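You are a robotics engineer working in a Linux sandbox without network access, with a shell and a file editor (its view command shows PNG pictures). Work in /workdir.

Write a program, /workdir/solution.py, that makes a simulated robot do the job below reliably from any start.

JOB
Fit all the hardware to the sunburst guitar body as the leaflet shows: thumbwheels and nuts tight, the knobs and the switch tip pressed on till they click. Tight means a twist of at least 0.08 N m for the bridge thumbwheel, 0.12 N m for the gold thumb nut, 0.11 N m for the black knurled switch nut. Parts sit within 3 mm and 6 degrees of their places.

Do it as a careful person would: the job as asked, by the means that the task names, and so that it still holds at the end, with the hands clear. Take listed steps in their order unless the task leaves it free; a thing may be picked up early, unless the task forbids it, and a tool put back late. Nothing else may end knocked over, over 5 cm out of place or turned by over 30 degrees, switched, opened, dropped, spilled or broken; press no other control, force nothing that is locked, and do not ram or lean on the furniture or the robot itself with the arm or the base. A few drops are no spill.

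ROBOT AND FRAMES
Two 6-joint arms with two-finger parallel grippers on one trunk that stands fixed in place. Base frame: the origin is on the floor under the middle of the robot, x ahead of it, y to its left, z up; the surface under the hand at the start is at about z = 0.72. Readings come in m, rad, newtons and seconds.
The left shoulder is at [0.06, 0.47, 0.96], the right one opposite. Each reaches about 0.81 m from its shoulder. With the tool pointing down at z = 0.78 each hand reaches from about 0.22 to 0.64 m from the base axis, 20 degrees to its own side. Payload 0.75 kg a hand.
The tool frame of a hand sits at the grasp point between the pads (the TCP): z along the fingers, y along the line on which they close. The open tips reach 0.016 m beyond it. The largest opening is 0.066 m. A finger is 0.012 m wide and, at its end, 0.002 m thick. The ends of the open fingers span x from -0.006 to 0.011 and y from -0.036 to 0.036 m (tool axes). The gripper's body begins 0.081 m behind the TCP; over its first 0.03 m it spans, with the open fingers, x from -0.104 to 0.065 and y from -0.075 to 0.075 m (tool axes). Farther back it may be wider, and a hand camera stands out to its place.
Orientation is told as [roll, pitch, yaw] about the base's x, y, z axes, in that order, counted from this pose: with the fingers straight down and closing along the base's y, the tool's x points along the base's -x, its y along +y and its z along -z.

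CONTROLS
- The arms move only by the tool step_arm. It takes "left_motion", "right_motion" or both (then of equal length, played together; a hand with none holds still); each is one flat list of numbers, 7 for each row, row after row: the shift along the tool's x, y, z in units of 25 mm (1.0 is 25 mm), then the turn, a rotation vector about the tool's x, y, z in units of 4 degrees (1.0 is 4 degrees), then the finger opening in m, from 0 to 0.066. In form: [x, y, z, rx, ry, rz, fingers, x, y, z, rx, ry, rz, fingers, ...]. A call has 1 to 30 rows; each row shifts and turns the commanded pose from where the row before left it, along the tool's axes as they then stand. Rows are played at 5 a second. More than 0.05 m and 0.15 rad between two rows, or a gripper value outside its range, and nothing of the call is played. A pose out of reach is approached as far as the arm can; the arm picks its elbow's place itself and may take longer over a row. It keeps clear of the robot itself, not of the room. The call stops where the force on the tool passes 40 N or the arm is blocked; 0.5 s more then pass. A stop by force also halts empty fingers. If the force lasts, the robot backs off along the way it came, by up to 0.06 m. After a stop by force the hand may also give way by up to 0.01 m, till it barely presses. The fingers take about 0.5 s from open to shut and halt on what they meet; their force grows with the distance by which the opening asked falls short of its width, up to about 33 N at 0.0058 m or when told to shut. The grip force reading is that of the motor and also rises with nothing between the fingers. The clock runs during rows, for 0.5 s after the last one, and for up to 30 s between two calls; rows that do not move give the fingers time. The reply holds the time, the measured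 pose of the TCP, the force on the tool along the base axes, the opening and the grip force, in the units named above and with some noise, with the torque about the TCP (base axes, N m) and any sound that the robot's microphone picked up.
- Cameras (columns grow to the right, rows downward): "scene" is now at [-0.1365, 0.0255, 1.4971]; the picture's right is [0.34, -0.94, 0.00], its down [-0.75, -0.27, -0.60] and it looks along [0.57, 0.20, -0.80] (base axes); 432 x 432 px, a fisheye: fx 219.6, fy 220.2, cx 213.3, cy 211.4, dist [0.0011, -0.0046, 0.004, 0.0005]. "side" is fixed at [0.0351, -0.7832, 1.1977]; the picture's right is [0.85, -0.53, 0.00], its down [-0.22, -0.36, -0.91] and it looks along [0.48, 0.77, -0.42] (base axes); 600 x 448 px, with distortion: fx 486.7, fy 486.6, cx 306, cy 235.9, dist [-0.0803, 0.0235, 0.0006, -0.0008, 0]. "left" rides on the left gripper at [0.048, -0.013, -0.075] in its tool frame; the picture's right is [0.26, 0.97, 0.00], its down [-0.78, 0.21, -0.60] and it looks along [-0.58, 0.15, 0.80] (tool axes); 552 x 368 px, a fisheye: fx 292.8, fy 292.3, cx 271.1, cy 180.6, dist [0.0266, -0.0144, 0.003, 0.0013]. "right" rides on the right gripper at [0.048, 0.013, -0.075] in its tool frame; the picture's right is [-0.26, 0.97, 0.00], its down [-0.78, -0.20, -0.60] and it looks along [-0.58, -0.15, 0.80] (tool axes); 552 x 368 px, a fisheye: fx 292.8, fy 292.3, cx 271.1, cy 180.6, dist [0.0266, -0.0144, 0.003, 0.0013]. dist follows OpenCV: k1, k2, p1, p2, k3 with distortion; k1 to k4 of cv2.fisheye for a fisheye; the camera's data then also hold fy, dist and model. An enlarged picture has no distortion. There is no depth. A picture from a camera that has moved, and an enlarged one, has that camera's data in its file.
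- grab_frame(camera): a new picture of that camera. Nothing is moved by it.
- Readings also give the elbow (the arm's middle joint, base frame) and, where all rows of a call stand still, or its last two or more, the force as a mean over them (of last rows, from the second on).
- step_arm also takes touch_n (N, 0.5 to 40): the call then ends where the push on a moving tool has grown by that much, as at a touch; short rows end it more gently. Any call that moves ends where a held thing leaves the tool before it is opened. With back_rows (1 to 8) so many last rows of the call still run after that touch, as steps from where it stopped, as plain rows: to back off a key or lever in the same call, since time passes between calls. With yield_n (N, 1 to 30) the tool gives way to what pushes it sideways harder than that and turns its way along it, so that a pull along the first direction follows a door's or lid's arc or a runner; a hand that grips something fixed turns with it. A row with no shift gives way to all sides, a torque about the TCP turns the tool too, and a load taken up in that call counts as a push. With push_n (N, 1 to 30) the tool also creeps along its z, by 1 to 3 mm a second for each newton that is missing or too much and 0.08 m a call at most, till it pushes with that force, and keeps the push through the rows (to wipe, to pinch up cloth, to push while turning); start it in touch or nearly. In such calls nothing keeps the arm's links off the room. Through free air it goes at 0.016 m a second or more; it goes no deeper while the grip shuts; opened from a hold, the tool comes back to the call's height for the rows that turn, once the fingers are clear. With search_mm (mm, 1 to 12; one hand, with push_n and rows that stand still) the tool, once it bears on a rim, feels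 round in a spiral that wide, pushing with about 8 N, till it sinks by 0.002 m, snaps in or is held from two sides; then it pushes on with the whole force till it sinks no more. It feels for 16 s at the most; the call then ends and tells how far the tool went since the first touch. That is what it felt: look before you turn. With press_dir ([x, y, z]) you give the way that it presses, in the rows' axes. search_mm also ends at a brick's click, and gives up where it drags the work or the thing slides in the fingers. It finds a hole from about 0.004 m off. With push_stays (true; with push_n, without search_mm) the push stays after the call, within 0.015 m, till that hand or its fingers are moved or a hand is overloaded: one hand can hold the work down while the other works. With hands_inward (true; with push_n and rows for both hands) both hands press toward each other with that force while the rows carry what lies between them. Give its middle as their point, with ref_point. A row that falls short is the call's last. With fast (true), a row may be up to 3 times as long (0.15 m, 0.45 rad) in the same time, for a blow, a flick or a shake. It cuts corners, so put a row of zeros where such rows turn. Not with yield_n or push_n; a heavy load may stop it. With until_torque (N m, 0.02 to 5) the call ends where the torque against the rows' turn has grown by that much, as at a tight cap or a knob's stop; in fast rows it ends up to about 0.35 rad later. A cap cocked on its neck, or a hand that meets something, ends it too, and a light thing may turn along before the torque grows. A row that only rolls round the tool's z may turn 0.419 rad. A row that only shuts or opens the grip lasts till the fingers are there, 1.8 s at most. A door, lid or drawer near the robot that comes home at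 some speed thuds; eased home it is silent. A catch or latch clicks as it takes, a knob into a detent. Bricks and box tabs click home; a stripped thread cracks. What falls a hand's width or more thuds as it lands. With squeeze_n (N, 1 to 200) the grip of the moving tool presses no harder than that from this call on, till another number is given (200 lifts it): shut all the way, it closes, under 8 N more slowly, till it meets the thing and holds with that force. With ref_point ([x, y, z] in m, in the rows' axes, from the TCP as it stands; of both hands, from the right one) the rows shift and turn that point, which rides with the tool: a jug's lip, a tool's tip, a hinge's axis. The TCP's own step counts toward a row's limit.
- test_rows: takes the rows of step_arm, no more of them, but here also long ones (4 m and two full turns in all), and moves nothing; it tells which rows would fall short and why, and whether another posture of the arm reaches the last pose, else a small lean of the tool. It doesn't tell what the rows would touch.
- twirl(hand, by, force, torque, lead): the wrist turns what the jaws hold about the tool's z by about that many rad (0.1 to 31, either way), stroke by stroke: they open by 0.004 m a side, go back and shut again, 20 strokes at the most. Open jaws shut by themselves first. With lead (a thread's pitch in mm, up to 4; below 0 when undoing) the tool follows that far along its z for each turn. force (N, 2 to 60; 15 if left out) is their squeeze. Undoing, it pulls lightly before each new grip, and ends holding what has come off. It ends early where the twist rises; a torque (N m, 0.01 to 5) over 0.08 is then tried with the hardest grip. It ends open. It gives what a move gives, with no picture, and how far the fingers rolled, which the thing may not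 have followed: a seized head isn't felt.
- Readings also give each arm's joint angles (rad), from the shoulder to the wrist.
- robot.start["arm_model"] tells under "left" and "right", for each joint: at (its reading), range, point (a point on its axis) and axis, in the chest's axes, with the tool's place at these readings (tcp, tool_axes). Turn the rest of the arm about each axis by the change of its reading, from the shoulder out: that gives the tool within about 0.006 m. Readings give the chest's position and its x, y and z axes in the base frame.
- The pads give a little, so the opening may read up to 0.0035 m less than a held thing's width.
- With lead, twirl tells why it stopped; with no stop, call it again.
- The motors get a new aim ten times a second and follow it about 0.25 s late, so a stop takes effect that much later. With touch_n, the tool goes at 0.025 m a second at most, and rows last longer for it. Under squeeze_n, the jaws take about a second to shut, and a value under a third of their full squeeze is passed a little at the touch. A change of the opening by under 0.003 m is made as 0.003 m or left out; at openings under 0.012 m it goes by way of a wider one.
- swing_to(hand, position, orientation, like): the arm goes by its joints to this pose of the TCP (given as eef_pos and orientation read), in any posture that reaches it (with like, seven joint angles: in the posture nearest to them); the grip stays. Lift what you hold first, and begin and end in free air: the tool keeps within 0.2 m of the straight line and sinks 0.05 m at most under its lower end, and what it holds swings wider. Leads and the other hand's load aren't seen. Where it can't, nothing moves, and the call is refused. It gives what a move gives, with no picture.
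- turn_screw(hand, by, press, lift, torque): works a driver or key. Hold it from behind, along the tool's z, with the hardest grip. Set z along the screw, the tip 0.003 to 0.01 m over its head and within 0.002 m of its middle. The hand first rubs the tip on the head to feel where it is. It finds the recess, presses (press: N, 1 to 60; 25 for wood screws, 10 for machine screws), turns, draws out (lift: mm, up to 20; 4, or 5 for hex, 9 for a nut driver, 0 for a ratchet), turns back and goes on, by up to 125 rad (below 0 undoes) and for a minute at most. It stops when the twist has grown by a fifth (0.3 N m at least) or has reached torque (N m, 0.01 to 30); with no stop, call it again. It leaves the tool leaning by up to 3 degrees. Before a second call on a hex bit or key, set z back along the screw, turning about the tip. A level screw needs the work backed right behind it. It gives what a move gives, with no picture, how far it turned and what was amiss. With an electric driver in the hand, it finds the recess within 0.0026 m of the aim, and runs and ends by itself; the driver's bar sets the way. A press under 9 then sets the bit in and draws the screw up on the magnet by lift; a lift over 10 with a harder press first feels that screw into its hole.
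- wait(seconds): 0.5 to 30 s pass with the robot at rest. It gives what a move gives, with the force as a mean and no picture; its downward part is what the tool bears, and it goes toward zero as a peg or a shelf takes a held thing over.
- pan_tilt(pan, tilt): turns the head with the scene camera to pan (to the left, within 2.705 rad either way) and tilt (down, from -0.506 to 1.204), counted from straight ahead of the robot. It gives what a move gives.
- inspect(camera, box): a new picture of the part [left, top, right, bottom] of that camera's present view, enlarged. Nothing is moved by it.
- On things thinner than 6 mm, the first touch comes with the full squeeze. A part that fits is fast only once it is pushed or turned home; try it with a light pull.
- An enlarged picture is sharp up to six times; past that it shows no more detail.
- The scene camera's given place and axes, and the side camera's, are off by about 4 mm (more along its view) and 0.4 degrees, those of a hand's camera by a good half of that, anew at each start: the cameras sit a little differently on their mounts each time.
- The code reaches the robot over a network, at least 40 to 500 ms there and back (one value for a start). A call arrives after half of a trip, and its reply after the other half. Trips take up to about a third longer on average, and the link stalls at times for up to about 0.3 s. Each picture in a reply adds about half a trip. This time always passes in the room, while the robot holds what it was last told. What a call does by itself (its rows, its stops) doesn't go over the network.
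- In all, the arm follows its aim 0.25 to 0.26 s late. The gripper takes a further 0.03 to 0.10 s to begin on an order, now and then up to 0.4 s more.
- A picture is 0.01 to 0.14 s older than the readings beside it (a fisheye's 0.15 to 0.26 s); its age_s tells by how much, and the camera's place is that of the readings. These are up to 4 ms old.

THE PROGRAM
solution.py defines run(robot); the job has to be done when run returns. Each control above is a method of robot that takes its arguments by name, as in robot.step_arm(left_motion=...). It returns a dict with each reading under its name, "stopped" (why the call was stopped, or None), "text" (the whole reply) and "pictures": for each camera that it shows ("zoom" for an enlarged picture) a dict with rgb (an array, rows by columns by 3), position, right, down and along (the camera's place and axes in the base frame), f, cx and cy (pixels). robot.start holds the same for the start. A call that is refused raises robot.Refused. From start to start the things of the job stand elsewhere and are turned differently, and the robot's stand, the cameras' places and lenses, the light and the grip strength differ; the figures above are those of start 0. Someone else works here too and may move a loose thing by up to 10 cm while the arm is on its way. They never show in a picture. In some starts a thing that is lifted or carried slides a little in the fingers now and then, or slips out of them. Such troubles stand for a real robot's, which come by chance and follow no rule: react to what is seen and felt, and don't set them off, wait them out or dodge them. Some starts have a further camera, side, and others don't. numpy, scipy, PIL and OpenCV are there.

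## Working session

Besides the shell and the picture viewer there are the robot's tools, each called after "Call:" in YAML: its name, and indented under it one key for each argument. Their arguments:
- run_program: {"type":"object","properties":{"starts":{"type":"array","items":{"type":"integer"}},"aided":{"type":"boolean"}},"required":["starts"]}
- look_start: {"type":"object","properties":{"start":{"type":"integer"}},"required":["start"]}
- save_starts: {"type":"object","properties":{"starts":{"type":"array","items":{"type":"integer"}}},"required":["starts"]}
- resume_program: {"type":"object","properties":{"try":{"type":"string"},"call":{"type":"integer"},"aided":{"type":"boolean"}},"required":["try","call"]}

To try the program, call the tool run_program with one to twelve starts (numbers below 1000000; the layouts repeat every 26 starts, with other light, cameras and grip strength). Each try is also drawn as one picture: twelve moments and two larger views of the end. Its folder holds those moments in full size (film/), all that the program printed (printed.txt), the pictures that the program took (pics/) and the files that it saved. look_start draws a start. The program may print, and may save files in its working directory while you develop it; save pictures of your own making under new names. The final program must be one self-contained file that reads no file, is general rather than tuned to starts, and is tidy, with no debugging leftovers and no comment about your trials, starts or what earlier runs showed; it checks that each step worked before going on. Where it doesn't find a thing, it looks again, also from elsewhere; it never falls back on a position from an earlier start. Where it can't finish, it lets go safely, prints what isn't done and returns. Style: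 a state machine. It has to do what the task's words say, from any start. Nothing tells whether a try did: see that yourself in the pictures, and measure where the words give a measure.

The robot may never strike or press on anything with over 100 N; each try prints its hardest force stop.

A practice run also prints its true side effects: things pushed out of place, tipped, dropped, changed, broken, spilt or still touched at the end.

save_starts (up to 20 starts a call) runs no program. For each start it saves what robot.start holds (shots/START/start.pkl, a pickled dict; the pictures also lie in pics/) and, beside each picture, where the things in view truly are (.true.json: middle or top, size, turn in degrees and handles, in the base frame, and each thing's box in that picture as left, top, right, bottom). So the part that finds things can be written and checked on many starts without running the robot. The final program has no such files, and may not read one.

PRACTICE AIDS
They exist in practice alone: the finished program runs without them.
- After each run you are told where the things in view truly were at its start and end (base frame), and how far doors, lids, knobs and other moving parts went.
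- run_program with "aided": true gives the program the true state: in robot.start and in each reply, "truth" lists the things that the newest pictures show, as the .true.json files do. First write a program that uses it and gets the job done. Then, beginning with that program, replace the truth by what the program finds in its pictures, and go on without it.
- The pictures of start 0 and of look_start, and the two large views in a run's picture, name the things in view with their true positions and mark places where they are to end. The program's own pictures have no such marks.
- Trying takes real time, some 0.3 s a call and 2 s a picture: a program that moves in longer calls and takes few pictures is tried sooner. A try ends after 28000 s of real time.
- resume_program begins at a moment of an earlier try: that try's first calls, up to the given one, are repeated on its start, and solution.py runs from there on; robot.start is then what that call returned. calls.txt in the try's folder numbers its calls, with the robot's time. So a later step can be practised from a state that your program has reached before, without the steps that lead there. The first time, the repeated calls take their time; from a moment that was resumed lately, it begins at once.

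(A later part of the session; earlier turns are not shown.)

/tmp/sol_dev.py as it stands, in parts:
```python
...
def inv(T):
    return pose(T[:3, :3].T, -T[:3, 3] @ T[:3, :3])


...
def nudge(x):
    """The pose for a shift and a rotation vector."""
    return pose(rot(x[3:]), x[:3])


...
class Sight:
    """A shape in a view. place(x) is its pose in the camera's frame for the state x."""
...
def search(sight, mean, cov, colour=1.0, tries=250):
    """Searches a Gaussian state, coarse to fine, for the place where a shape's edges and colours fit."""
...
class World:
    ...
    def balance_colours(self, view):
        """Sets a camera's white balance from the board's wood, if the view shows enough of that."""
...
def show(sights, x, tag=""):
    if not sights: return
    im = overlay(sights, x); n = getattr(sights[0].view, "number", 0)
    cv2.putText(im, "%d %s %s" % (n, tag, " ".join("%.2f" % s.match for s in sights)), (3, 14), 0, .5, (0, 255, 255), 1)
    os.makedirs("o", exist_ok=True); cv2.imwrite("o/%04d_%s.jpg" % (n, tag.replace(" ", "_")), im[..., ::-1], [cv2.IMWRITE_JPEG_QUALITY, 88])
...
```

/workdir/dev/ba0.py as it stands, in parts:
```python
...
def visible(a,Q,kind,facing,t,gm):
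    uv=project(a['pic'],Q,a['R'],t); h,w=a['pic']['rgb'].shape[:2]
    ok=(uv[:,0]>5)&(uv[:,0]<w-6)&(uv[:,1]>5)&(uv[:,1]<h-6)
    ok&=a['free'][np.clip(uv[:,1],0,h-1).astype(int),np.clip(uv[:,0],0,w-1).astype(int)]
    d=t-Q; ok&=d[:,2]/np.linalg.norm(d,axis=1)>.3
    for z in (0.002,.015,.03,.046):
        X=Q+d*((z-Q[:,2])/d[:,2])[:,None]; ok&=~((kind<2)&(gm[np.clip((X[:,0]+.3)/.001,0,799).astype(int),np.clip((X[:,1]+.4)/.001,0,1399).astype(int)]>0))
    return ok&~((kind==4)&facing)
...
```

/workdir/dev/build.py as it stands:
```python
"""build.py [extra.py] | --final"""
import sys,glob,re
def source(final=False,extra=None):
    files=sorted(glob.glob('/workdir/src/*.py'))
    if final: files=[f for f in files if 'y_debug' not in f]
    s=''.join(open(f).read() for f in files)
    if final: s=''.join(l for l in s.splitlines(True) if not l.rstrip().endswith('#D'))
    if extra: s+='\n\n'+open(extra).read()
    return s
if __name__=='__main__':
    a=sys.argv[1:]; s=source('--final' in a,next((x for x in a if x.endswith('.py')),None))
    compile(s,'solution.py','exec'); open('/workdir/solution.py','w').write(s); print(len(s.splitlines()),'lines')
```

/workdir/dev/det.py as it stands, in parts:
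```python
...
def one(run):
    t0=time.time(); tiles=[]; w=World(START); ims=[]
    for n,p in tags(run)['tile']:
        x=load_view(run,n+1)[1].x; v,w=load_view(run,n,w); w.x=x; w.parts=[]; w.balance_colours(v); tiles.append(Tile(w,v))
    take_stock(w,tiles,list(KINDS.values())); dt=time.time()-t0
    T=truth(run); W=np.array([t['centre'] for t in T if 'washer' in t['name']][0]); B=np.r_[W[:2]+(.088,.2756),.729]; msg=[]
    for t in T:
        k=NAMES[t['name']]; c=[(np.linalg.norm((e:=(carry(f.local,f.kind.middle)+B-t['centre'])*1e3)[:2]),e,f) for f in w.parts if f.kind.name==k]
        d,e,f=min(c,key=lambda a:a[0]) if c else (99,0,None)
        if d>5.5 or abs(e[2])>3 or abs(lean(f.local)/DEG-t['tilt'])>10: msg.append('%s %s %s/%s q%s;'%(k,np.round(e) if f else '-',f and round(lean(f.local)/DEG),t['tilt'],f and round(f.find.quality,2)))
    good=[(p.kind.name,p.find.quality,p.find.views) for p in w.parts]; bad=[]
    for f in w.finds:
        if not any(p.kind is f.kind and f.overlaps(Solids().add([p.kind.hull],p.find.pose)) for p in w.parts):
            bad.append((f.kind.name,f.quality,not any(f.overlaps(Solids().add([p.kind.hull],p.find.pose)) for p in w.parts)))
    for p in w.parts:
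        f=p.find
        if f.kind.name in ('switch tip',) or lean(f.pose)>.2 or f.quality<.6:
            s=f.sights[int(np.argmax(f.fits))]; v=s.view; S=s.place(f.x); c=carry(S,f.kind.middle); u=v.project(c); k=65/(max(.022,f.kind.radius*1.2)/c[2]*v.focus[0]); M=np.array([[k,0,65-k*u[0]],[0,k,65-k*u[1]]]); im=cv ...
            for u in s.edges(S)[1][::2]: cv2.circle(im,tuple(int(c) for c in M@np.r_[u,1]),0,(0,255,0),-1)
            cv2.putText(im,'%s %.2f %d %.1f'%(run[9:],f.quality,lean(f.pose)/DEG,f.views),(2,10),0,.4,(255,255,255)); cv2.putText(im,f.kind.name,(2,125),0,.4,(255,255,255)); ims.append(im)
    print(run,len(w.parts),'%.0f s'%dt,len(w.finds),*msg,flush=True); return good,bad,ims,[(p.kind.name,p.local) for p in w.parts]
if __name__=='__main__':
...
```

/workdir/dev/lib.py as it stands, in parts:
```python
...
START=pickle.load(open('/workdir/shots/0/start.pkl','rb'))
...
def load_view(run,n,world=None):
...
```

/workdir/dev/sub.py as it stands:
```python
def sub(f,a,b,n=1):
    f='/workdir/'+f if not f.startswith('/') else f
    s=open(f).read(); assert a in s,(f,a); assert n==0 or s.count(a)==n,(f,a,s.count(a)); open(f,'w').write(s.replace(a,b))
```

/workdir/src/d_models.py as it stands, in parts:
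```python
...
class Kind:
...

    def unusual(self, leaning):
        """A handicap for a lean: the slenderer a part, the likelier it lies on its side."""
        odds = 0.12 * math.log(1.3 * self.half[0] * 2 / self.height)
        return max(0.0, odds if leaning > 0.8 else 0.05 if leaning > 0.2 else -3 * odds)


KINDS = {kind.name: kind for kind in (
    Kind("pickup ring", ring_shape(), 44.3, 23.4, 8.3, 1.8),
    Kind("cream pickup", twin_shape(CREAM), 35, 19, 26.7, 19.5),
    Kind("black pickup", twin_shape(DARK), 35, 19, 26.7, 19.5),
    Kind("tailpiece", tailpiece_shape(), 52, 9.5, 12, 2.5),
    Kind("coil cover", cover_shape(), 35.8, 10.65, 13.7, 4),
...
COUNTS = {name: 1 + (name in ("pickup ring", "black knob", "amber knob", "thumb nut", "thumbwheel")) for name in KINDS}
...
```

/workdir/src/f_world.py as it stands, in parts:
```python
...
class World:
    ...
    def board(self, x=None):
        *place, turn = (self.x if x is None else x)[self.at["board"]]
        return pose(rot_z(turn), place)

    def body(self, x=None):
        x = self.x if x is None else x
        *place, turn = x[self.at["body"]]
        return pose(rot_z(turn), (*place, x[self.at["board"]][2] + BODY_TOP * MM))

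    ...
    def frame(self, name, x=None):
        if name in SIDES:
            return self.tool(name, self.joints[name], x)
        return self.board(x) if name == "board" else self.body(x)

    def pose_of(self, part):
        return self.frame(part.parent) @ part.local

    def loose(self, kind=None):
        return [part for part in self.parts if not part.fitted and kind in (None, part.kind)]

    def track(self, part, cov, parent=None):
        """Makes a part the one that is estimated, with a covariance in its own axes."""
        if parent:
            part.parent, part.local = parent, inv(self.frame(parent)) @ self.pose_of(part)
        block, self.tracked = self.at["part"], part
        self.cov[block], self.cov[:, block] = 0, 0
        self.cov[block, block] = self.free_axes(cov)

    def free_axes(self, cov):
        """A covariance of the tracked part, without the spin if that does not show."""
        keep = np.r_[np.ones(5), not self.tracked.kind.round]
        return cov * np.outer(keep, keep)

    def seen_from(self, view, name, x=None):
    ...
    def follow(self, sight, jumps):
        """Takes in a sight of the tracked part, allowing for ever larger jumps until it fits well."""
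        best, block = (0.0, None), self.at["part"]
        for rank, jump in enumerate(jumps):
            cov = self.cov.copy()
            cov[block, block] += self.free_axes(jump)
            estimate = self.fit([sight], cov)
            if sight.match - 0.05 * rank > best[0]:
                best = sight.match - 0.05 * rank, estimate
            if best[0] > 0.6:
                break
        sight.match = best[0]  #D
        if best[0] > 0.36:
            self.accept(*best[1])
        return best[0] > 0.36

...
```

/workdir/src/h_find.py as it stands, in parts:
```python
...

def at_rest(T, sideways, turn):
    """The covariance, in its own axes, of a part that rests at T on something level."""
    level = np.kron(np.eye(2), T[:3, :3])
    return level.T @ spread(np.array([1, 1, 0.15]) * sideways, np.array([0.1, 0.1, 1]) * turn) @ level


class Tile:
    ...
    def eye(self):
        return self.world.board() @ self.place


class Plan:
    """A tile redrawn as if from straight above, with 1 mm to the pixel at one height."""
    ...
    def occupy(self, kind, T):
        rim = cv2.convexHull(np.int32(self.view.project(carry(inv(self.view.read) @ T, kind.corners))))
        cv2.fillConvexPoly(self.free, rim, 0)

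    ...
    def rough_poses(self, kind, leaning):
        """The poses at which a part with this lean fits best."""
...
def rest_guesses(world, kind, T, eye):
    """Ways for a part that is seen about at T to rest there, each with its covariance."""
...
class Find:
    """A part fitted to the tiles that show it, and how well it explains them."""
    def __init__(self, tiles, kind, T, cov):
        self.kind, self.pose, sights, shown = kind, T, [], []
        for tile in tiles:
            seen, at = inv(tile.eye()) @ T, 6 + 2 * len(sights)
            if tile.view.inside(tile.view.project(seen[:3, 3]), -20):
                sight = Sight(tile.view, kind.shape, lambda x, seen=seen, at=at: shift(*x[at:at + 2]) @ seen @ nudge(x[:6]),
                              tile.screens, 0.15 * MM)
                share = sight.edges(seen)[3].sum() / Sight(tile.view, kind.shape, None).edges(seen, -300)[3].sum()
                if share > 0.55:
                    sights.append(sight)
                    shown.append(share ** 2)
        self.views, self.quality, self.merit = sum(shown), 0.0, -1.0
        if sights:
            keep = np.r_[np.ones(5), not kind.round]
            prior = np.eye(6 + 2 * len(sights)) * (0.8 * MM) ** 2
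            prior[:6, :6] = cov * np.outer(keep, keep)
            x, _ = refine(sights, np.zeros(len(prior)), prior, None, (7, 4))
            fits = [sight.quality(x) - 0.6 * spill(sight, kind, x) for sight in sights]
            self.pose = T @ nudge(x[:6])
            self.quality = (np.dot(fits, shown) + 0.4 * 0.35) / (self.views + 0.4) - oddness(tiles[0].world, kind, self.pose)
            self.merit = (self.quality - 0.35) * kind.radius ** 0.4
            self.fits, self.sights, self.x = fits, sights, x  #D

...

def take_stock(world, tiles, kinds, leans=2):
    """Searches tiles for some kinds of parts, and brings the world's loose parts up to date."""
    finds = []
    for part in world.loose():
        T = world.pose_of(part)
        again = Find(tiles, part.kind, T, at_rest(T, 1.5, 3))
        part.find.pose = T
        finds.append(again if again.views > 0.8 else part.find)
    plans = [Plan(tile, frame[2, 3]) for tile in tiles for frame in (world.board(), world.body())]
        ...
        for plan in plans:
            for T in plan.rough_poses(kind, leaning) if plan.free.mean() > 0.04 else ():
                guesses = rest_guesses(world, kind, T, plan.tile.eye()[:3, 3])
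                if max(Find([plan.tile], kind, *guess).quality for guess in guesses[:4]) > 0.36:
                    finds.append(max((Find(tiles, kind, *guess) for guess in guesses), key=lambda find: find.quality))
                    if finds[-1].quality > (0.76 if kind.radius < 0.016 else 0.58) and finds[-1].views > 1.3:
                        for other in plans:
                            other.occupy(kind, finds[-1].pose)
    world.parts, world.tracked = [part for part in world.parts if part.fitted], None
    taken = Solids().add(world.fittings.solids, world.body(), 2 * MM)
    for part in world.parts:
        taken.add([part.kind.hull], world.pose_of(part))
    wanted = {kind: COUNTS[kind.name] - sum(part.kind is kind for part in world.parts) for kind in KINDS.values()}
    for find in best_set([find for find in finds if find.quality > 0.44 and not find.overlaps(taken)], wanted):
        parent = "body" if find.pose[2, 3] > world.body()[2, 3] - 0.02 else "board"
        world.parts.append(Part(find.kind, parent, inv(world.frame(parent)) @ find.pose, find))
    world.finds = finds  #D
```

View /tmp/m1.png

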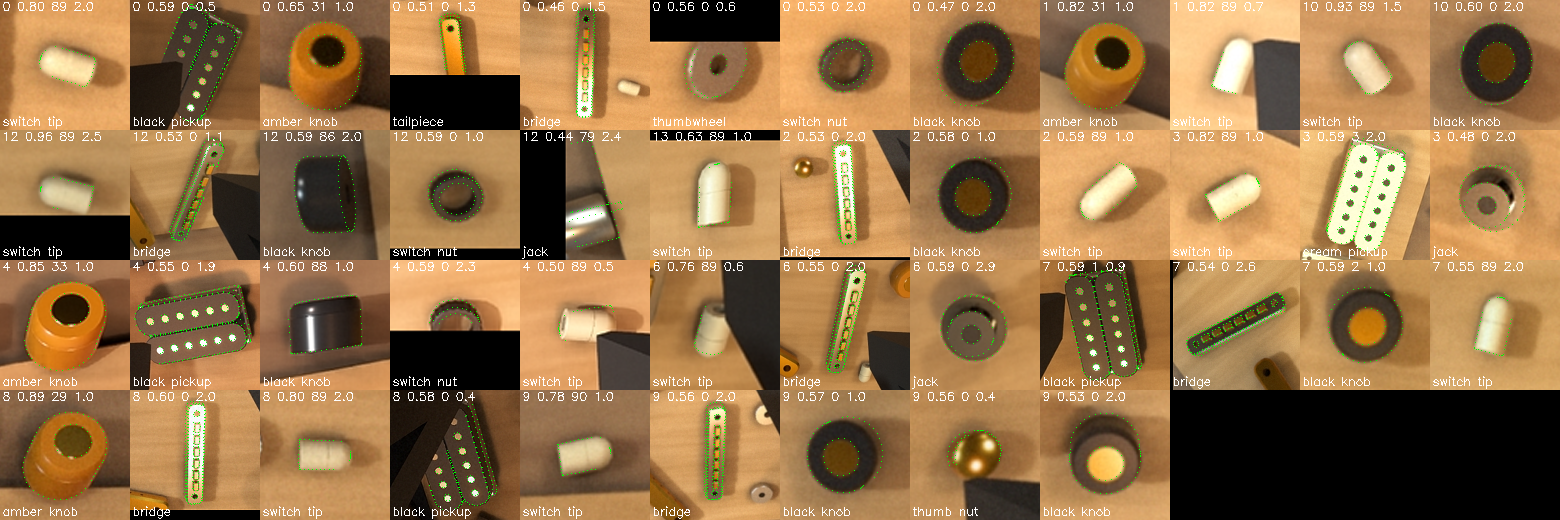

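```bash
cd /workdir && python3 - <<'E'
exec(open('/workdir/dev/sub.py').read())
s=open('/workdir/src/h_find.py').read()
a=s.index('def take_stock'); b=s.index('    world.parts, world.tracked =')
s=s[:a]+'''def finds_of(kind, tiles, plans, thorough):
    """Fits a kind of part wherever a plan suggests it; if thorough, in every lean and after a finer search."""
    world, leans = tiles[0].world, sorted(kind.leans, key=kind.unusual)
    for leaning, plan in [(leaning, plan) for leaning in (leans if thorough else leans[:1]) for plan in plans]:
        tile = plan.tile
        for T in plan.rough_poses(kind, leaning) if plan.free.mean() > 0.04 else ():
            if thorough and kind.round:
                seen = inv(tile.eye()) @ T
                sight = Sight(tile.view, kind.shape, lambda x: seen @ nudge(x), tile.screens)
                T = T @ nudge(search(sight, np.zeros(6), kind.visible(at_rest(T, 4 if leaning else 2.5, 10)), 0.6, 90))
            guesses = rest_guesses(world, kind, T, tile.eye()[:3, 3])
            if max(Find([tile], kind, *guess).quality for guess in guesses[:4]) > 0.33:
                find = max((Find(tiles, kind, *guess) for guess in guesses), key=lambda find: find.quality)
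                for other in plans if find.quality > (0.76 if kind.radius < 0.02 else 0.58) and find.views > 1.3 else ():
                    other.occupy(kind, find.pose)
                yield find


def take_stock(world, tiles, kinds, thorough=False):
    """Searches tiles for some kinds of parts, and brings the world's loose parts up to date."""
    plans = [Plan(tile, frame[2, 3]) for tile in tiles for frame in (world.board(), world.body())]
    finds = []
    for part in world.loose():
        T = part.find.pose = world.pose_of(part)
        again = Find(tiles, part.kind, T, at_rest(T, 1.5, 3))
        finds.append(again if again.views > 0.8 else part.find)
    for kind, T in [(part.kind, world.pose_of(part)) for part in world.parts if part.fitted] + [
            (find.kind, find.pose) for find in finds if find.kind not in kinds and find.quality > SURE]:
        for plan in plans:
            plan.occupy(kind, T)
    for kind in kinds:
        finds += finds_of(kind, tiles, plans, thorough)
'''+s[b:]
s=s.replace('''def at_rest''','''SURE = 0.56


def at_rest''')
s=s.replace('''            keep = np.r_[np.ones(5), not kind.round]
''','').replace('cov * np.outer(keep, keep)','kind.visible(cov)')
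s+='''

def doubtful(world):
    """The kinds of which too few parts have been found for sure."""
    sure = [part.kind for part in world.parts if part.fitted or part.find.quality > SURE]
    return [kind for kind in KINDS.values() if sure.count(kind) < COUNTS[kind.name]]
'''
open('/workdir/src/h_find.py','w').write(s)
sub('src/d_models.py','''    def unusual(''','''    def visible(self, cov):
        """A covariance of the part's pose without the spin, if that does not show."""
        keep = np.r_[np.ones(5), not self.round]
        return cov * np.outer(keep, keep)

    def unusual(''')
sub('src/f_world.py','''        self.cov[block, block] = self.free_axes(cov)

    def free_axes(self, cov):
        """A covariance of the tracked part, without the spin if that does not show."""
        keep = np.r_[np.ones(5), not self.tracked.kind.round]
        return cov * np.outer(keep, keep)
''','''        self.cov[block, block] = part.kind.visible(cov)
''')
sub('src/f_world.py','self.free_axes(jump)','self.tracked.kind.visible(jump)')
sub('dev/det.py','take_stock(w,tiles,list(KINDS.values())); dt=time.time()-t0','take_stock(w,tiles,list(KINDS.values())); t1=time.time()-t0; dd=doubtful(w); take_stock(w,tiles,dd,True); dt=time.time()-t0')
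sub('dev/det.py',"'%.0f s'%dt,","'%.0f %.0f s'%(t1,dt),len(dd),")
E
python3 dev/det.py 017
```

```text
017_start1 20 21 22 s 0 20
017_start0 20 21 39 s 5 54
017_start10 19 18 32 s 2 32 amber knob [54. -4.  5.] 0/90 q0.97;
017_start12 19 19 44 s 4 64 amber knob [ -55. -116.   -9.] 2/0 q0.92;
017_start13 20 20 29 s 1 40
017_start2 20 21 24 s 1 24
017_start3 19 18 29 s 2 36 copper coil - None/0 qNone;
017_start6 19 21 30 s 2 28
017_start4 19 21 37 s 4 54 cream pickup - None/0 qNone;
017_start8 20 18 19 s 0 20
017_start7 19 19 35 s 3 67 amber knob [ -2. -95.   1.] 1/0 q0.87;
017_start9 19 19 30 s 3 40 copper coil - None/0 qNone;
pickup ring   good [0.79 0.88 0.9 ] bad any 0.00 free 0.00
cream pickup  good [0.6  0.62 0.65] bad any 0.43 free 0.00
black pickup  good [0.55 0.59 0.62] bad any 0.00 free 0.00
tailpiece     good [0.51 0.73 0.82] bad any 0.00 free 0.00
coil cover    good [0.71 0.89 0.94] bad any 0.00 free 0.00
copper coil   good [0.69 0.74 0.76] bad any 0.38 free 0.38
bridge        good [0.47 0.53 0.58] bad any 0.00 free 0.00
washer        good [0.87 0.97 1.  ] bad any 0.00 free 0.00
black knob    good [0.48 0.6  0.65] bad any 0.64 free 0.36
amber knob    good [0.65 0.81 0.88] bad any 0.55 free 0.00
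jack          good [0.48 0.61 0.63] bad any 0.43 free 0.43
thumb nut     good [0.56 0.69 0.76] bad any 0.00 free 0.00
switch nut    good [0.53 0.6  0.66] bad any 0.39 free 0.39
thumbwheel    good [0.56 0.68 0.74] bad any 0.54 free 0.36
switch tip    good [0.54 0.63 0.8 ] bad any 0.57 free 0.41
```

```bash
cd /workdir; cat runs/01[0-7]*/log.txt runs/00*/log.txt 2>/dev/null | grep -E '^[LR] t ' | sed -E 's/^.* gap [0-9.e+-]+ //' | sed -E 's/[0-9]+(\.[0-9]+)?/N/g' | sort | uniq -c | sort -rn | cut -c1-420 | head -30; grep -h -i -E "left the|thud" runs/*/calls.txt runs/*/printed.txt runs/*/log.txt | cut -c1-400 | head; grep -h "^held" runs/01*/log.txt | head -50 | cut -c1-100
```

```text
    696   
     25  {'fast': np.False_} 
     25  {'fast': np.False_, 'until_torque': N} 
     21  {'fast': np.True_} 
     18  {'fast': np.True_, 'until_torque': N} 
      3   left hand out of reach, approached as far as the arm can: row N (row N: the arm would meet the robot's body; short by N m and N rad)
      2 stopped in row N (left hand): the torque grew by the amount asked; the commanded pose is now the measured one {'fast': np.True_, 'until_torque': N} 
      1 stopped in row N (right hand): the held thing left the tool; the commanded pose is now the measured one  heard: thud
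      1 stopped in row N (left hand): the held thing left the tool; the commanded pose is now the measured one {'fast': np.True_} 
R t 65.5 rows 18 miss [-46.  -54.4   2.9 -30.7   6.5 212.9] F [ 0.5 -1.   0.1] Mz 0.03 gap 0 stopped in row 13 (right hand): the held thing left the tool; the commanded pose is now the measured one  heard: thud
L t 207 rows 16 touch [-11.6  -0.8  -1.9  16.2  23.2   0.8] F [-0.5 -1.3  1.3] Mz 0.03 gap 0 stopped in row 16 (left hand): the held thing left the tool; the commanded pose is now the measured one {'fast': np.True_} 
held True 0.0315 [ -1.7   0.1  -5.3 -23.3  -3.4   5.5]
held True 0.0181 [-2.8 -0.3 -1.8 14.  -6.6  0.6]
held True 0.0181 [ -0.4   0.8   0.2 -46.3   7.5   4.7]
held True 0.0142 [-3.4 -0.1 -3.1  6.1  1.9 -6.6]
held True 0.0143 [-2.8  0.1 -2.   8.8 -1.1 -7.7]
held True 0.0374 [-0.1 -0.1 -4.   3.1  2.4 -0.8]
held True 0.0151 [  1.7  -0.6   1.3  26.4 -15.2   6.6]
held True 0.0454 [ 0.7 -0.1 -1.9  6.3 -1.3 -1.4]
held True 0.0174 [-0.2 -0.  -1.6  4.8 11.4 -1. ]
held True 0.0176 [ -0.5  -0.1  -3.7  10.6 -17.9  13.7]
held True 0.0218 [ -1.2  -0.1  -3.2  17.9  -3.9 -16.7]
held True 0.0228 [ -2.    0.1  -3.5  -3.8 -15.8  -1.6]
held True 0.0202 [ -2.7   0.1  -4.9  -6.4 -15.7   1.6]
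held True 0.0202 [ -2.8   0.2  -5.3  -6.3 -19.8  -1.8]
held True 0.0304 [  1.2  -0.   -0.3  52.9  48.6 -12.7]
held True 0.0156 [ 2.1  0.   0.3  4.7 -5.6  7.4]
held True 0.0158 [ -0.7  -0.   -0.4  -5.9 -16.1   5.6]
held True 0.0374 [ 0.4 -0.  -1.   3.8 -0.1  1.8]
held True 0.0151 [  1.9  -0.3   0.8  13.2 -18.7   0. ]
held True 0.0454 [-0.1 -0.1 -1.4 -7.9  1.3  0.3]
held True 0 [-25.2   2.6  54.8 -27.5 -95.4 -14.4]
held True 0.0176 [ 0.5  0.  -1.3  2.3 17.9 -0.8]
held True 0.0168 [ 0.9 -0.2 -0.4 18.6 24.2  0.2]
held True 0.0182 [-1.  -0.5  0.2 38.  -7.4 -9. ]
held True 0.0182 [  1.3   0.5  -0.9 -32.    3.2   5.4]
held True 0.0143 [ 1.  -0.   0.7 -4.4  5.8  1.7]
held True 0.0146 [ 1.2 -0.  -0.6  6.3  0.7  3.6]
```

```bash
cd /workdir && ls runs | sed 's/_start.*//' | uniq -c | tr '\n' ' '; grep -rhoi -E "heard:[^|]{0,80}" runs/*/*.txt | sort | uniq -c; grep -rh -B3 -A3 -i -E "heard: (snap|click)" runs/*/*.txt | cut -c1-220 | head -30; grep -h -E "^(STATUS|PLAN|grasp error)" runs/016_start*/log.txt runs/015_start*/log.txt| cut -c1-110 | head -90
```

```text
      1 002       1 003       1 004       1 005       1 007       4 008       1 009       1 010       2 011       2 012       2 013       5 014       2 015       3 016      12 017       1 heard: snap
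      1 heard: thud
picture 38 left 1238 
  update 38 doubt 3.93 part 0.78/1299 by [ 0.  -0.  -0.1] [-0. -0. -0.]
STATUS seen 0 xyz [ 0.7 -0.3  4.6] axis [-0.2  0. ] yaw -0.125
left t 146 6 miss [-0.  -0.1  6.9 -1.9 -0.6  3.2] dq [  0.1 -12.4  -0.8  -0.9  11.4  -2.4] F [-8.2 10.  23.5] gap 0.0228 None  heard: snap
STATUS blind -3 xyz [ 0.2 -0.1  3.9] axis [-0.1  0. ] yaw 0.158
picture 39 left 1272 
  update 39 doubt 3.96 part 0.77/1349 by [-0. -0.  0.] [ 0.1 -0.1 -0. ]
PLAN washer right True 1.74 tilt 15 end [ 86.2 -90.9   3. ]
grasp error [-0.4  0.4 -0.3  4.8 -1.2  0.7]
grasp error [ 1.1  1.4  1.   3.6 -4.7  1.6]
STATUS hover xyz [-2.3 -0.6 23.9] axis [ 0.7 -0.1] yaw 0.0872
STATUS near xyz [ 1.  -0.5 24.2] axis [-0.1  0.1] yaw -0.472
STATUS ready xyz [ 2.2 -0.7 22.8] axis [-0.8  0.2] yaw 0.083
STATUS peck xyz [ 8.9  0.1 14.6] axis [-2.4 -0.2] yaw 0.133
STATUS wiggle xyz [10.6  0.2 11.1] axis [-2.5 -0.2] yaw 0.136
STATUS ready xyz [ 8.2  0.3 11.7] axis [-2.4 -0.3] yaw -0.0341
STATUS peck xyz [ 3.9  0.3 11.4] axis [-0.7 -0.1] yaw -0.0176
STATUS wiggle xyz [ 1.7  0.1 11.4] axis [-0.2  0.3] yaw 0.224
STATUS ready xyz [-1.1  0.2 11.9] axis [0.7 0.1] yaw 0.222
STATUS peck xyz [0.4 0.6 9.4] axis [ 0.1 -0.1] yaw 0.0557
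STATUS wiggle xyz [0.7 0.5 8.7] axis [-0.2 -0. ] yaw -0.167
STATUS ready xyz [-3.1  0.5  8.7] axis [ 0.8 -0.1] yaw -0.101
STATUS peck xyz [0.6 0.7 2.5] axis [-0.1 -0.1] yaw -0.107
STATUS half xyz [1.  0.6 2. ] axis [-0.3 -0. ] yaw 0.0937
STATUS down xyz [1.  0.6 2.1] axis [-0.3 -0. ] yaw 0.0932
STATUS left xyz [ 0.3 20.   3.3] axis [-0.2 -0.4] yaw 1.69
PLAN switch nut right False 0.000687 tilt 0 end [-90. -68.   0.]
grasp error [ 1.   1.1  1.4  8.4 -5.4 -0.5]
grasp error [ 1.7  0.6  0.   3.  -5.5  5.5]
PLAN switch nut left True 3.41 tilt 28 end [ 86.2 -90.9   1.6]
grasp error [ 1.1  0.9 -0.8 -3.5  6.   3.3]
grasp error [ 0.   1.7 -1.3  3.4  5.2  1.3]
STATUS hover xyz [ 2.2 -2.8 30.5] axis [0.3 0.2] yaw -0.344
STATUS near xyz [-1.4  1.7 13. ] axis [0.6 0.1] yaw -0.903
STATUS ready xyz [ 0.3 -0.5 12.3] axis [0.1 0.1] yaw 0.283
STATUS peck xyz [-0.5  0.1  7.6] axis [-2.3  0.9] yaw 0.472
STATUS left xyz [-2.4  0.4  5.1] axis [0.3 0.9] yaw -0.00522
PLAN black pickup left True 0.602 tilt 8 end [  0.   46.1 -13.5]
grasp error [ 0.1  0.6 -0.3 -3.3  0.2 -4.2]
grasp error [ 0.1  0.5 -1.  -1.5  0.   0.7]
STATUS hover xyz [ 0.3  0.5 17.8] axis [ 0.1 -0.1] yaw 0.231
STATUS near xyz [0.6 0.8 6.3] axis [ 0.3 -0.1] yaw 0.312
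STATUS ready xyz [-0.2  0.3  2.6] axis [ 0. -0.] yaw 0.0785
STATUS peck xyz [-1.1 -0.2 -0.5] axis [-0.1 -0. ] yaw -0.021
STATUS wiggle xyz [-0.9  0.3 -5.6] axis [-0.1  0.2] yaw 0.0969
STATUS half xyz [-0.9 -0.4 -8.4] axis [-0.2  0.2] yaw 0.0354
STATUS down xyz [ -0.7  -0.  -11.6] axis [-0.   0.1] yaw 0.0793
STATUS left xyz [ -0.8   0.5 -13.3] axis [ 0.4 -0.1] yaw 0.0471
PLAN copper coil left True 2.25 tilt 20 end [  0.    0.  -13.5]
grasp error [  1.9   1.6   1.3  -2.3 -12.6   7. ]
grasp error [ 1.7 -1.  -0.4  6.3 -0.2  1.7]
STATUS hover xyz [ 0.1 -3.1 21.1] axis [-0.4  0.5] yaw 0.187
STATUS near xyz [ 1.6 -0.6  3.7] axis [-0.2  0.2] yaw 0.0214
STATUS ready xyz [-2.1  3.7  4.1] axis [ 0.6 -0.9] yaw -0.12
STATUS peck xyz [-1.2  1.6  0.9] axis [ 0.4 -0.7] yaw 0.00944
STATUS wiggle xyz [ 1.3 -1.2 -1.4] axis [ 0.1 -0.4] yaw 0.371
STATUS half xyz [ 1.2 -0.6 -7.2] axis [-0.   0.1] yaw 0.163
STATUS down xyz [  1.4  -0.5 -11.8] axis [-0.1  0.1] yaw 0.0636
STATUS left xyz [  1.    1.2 -11.9] axis [ 0.2 -0.4] yaw -0.17
PLAN pickup ring left True 0.95 tilt 8 end [-0.  46.1  0.5]
grasp error [ 0.7  0.6 -1.1  1.8  4.2  6.4]
grasp error [ 0.9  0.  -1.1 -2.7 -8.2 -1.3]
STATUS hover xyz [ 1.2 -1.  33.7] axis [ 0.1 -0.3] yaw -0.409
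STATUS near xyz [-1.3  1.2 19.2] axis [0.2 0.1] yaw 0.164
STATUS ready xyz [ 0.6 -0.8 14.6] axis [-0.2  0.5] yaw 0.0345
STATUS peck xyz [ 0.5  0.4 10.3] axis [-0.1  0.2] yaw 0.0296
STATUS half xyz [0.1 0.6 6.5] axis [0.1 0.1] yaw -0.0874
STATUS down xyz [-0.5  0.5  2.6] axis [0.1 0.1] yaw -0.154
STATUS left xyz [-0.7  1.1  1. ] axis [ 0.3 -0. ] yaw 0.0952
PLAN coil cover left True 2.4 tilt 20 end [0.  0.  0.5]
grasp error [ 0.9  2.  28.   7.8 -0.8 -5.7]
grasp error [ 0.8  2.1 35.9  8.3 -0.9 -5.7]
STATUS hover xyz [ 0.6 -1.1 31.4] axis [-0.1  0.4] yaw -0.0876
STATUS near xyz [-0.1 -0.8 21. ] axis [0.2 0.3] yaw 0.0604
STATUS ready xyz [-0.8 -0.4 15.3] axis [-0.1 -0.2] yaw 0.0702
STATUS peck xyz [ 1.1 -1.   8.3] axis [-0.3 -0.2] yaw 0.0537
STATUS half xyz [-0.6 -0.3  3.4] axis [-0.1 -0.2] yaw -0.125
STATUS down xyz [-0.2 -0.7 -1.5] axis [-0.1 -0.1] yaw -0.254
STATUS left xyz [-0.2 -0.6 -2. ] axis [-0.1 -0.1] yaw -0.253
PLAN thumbwheel right False 0.235 tilt 0 end [-102.   16.    0.]
grasp error [-0.   0.9 -1.   5.6 -2.2 -0.7]
grasp error [-0.8  0.2 -0.9  2.9  1.7 -0.4]
PLAN thumbwheel left True 0.000869 tilt 0 end [-37.1 102.    2. ]
grasp error [ 0.9  2.1 -1.6  4.6  2.7 -0.5]
grasp error [-0.3 -0.5  0.2 -0.3 -2.5  0.2]
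STATUS hover xyz [ 1.  -1.8 42.1] axis [0.2 0.5] yaw 0.35
STATUS near xyz [-0.  -0.3 31.1] axis [0.2 0.3] yaw 0.0326
STATUS ready xyz [-0.9  0.2 23.5] axis [-0.1  0.2] yaw -0.06
STATUS peck xyz [-0.7 -0.4 20.1] axis [0.3 0.2] yaw -0.141
STATUS wiggle xyz [-0.6 -0.4 18.5] axis [ 0.1 -0.2] yaw 0.176
STATUS half xyz [-0.7 -0.5 11.2] axis [ 0.3 -0.2] yaw 0.233
STATUS down xyz [-1.3 -0.9  6.6] axis [0.7 0.1] yaw 0.187
STATUS left xyz [5.3 3.2 6. ] axis [1.3 0.2] yaw -4.09e-11
PLAN tailpiece right False 0.269 tilt 8 end [-54.  28.   0.]
grasp error [ 0.3 -0.7 -0.3  3.7 -4.8 -0.4]
grasp error [-0.8 -0.4 -0.2  1.9 -1.8 -0.6]
PLAN tailpiece left True 0.319 tilt 8 end [ -0.  149.2   3.5]grep: runs/015_start*/log.txt: No such file or directory
```

```bash
cd /workdir && cat > dev/mstat.py <<'E'
import sys,re,glob,numpy as np,collections
np.set_printoptions(precision=2,suppress=True)
D=collections.defaultdict(list)
for pat in sys.argv[1:]:
  for f in glob.glob('/workdir/runs/%s*/log.txt'%pat):
    foc=0
    for l in open(f):
        if l.startswith('picture'): a=l.split(); foc=float(a[3]); cam=a[2]
        if l.startswith('  update'):
            for n,m,L in re.findall(r'(body|board|fit|part) ([\d.]+)/(\d+)',l): D[n,'head' if cam=='scene' else 'wide' if foc<300 else 'zoom',min(int(L)//400,2)].append(float(m))
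for k in sorted(D): print(k,len(D[k]),np.percentile(D[k],[1,5,25,50,75]))
E
python3 dev/mstat.py 016 017 014; cat > /tmp/a.py <<'E'
exec(open('/workdir/dev/lib.py').read())
np.set_printoptions(precision=2)
for run in ('017_start0','017_start3','017_start7'):
  out=[]
  for n in range(1,28):
    v,w=load_view(run,n); w.x=load_view(run,n+1)[1].x
    if v.camera=='left':
        w.balance={'left':np.zeros(3)}; w.balance_colours(v); out.append('%d%s'%(v.focus[0]>300,w.balance['left']))
  print(run,*out)
print(START['arm_model']['left']['range'], w.chain['left'].upper,w.chain['left'].fore,w.chain['left'].hand)
E
python3 /tmp/a.py
```

```text
('board', 'head', 1) 44 [0.33 0.36 0.44 0.46 0.49]
('board', 'head', 2) 44 [0.46 0.46 0.52 0.55 0.58]
('board', 'wide', 0) 127 [0.03 0.18 0.4  0.54 0.67]
('board', 'wide', 1) 149 [0.36 0.41 0.52 0.56 0.61]
('board', 'wide', 2) 55 [0.47 0.49 0.56 0.59 0.62]
('board', 'zoom', 0) 49 [0.   0.   0.06 0.37 0.66]
('board', 'zoom', 1) 16 [0.1  0.15 0.57 0.65 0.71]
('board', 'zoom', 2) 59 [0.44 0.5  0.64 0.68 0.72]
('body', 'head', 0) 67 [0.49 0.51 0.67 0.7  0.72]
('body', 'head', 2) 20 [0.71 0.72 0.75 0.77 0.78]
('body', 'wide', 0) 67 [0.21 0.27 0.62 0.72 0.81]
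('body', 'wide', 1) 62 [0.09 0.17 0.55 0.66 0.71]
('body', 'wide', 2) 179 [0.37 0.52 0.61 0.66 0.73]
('body', 'zoom', 0) 125 [0.   0.   0.08 0.54 0.83]
('body', 'zoom', 1) 31 [0.07 0.3  0.63 0.83 0.89]
('body', 'zoom', 2) 13 [0.01 0.07 0.2  0.65 0.67]
('fit', 'zoom', 0) 94 [0.1  0.31 0.64 0.73 0.78]
('fit', 'zoom', 1) 19 [0.12 0.14 0.52 0.59 0.7 ]
('fit', 'zoom', 2) 2 [0.47 0.47 0.47 0.47 0.47]
('part', 'wide', 0) 8 [0.3  0.36 0.54 0.62 0.68]
('part', 'wide', 1) 1 [0.57 0.57 0.57 0.57 0.57]
('part', 'wide', 2) 4 [0.47 0.48 0.54 0.57 0.63]
('part', 'zoom', 0) 14 [0.01 0.01 0.08 0.23 0.27]
('part', 'zoom', 1) 68 [0.   0.03 0.6  0.69 0.74]
('part', 'zoom', 2) 432 [0.05 0.08 0.47 0.6  0.73]
017_start0 0[0.85 0.85 0.85] 1[0. 0. 0.] 0[0.92 0.94 0.95] 0[0.8  0.67 0.52] 0[0.78 0.58 0.41] 0[1.07 1.12 1.18] 0[0.84 0.86 0.84] 1[1.26 1.31 1.31] 0[0.95 0.96 0.97] 1[1.43 1.54 1.61] 0[0.97 0.95 0.97] 1[1.42 1.58 1.67]
017_start3 0[0.79 0.74 0.7 ] 1[0. 0. 0.] 0[0.78 0.71 0.68] 0[0.89 0.88 0.9 ] 0[0.78 0.69 0.66] 0[0.79 0.72 0.63] 0[0.78 0.66 0.61] 1[0.86 0.83 0.82] 0[0.78 0.64 0.6 ] 1[0.79 0.75 0.74] 0[0.79 0.72 0.67] 1[0.86 0.82 0.8 ]
017_start7 0[0.84 0.85 0.89] 1[0. 0. 0.] 0[0.86 0.93 1.12] 0[0.79 0.59 0.45] 0[0.78 0.57 0.39] 0[0.89 0.95 1.18] 0[0.81 0.84 0.9 ] 1[1.11 1.2  1.36] 0[0.8  0.84 0.98] 1[1.2  1.32 1.6 ] 0[0.83 0.86 1.01] 1[1.13 1.24 1.5 ]
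[[-3.05433, 3.05433], [-1.81514, 1.22173], [0.0, 0.0], [0.03491, 3.10669], [-3.05433, 3.05433], [-1.8326, 2.19911], [-3.05433, 3.05433]] 0.3058227264282365 0.30003294819069454 0.19973046838176692
```

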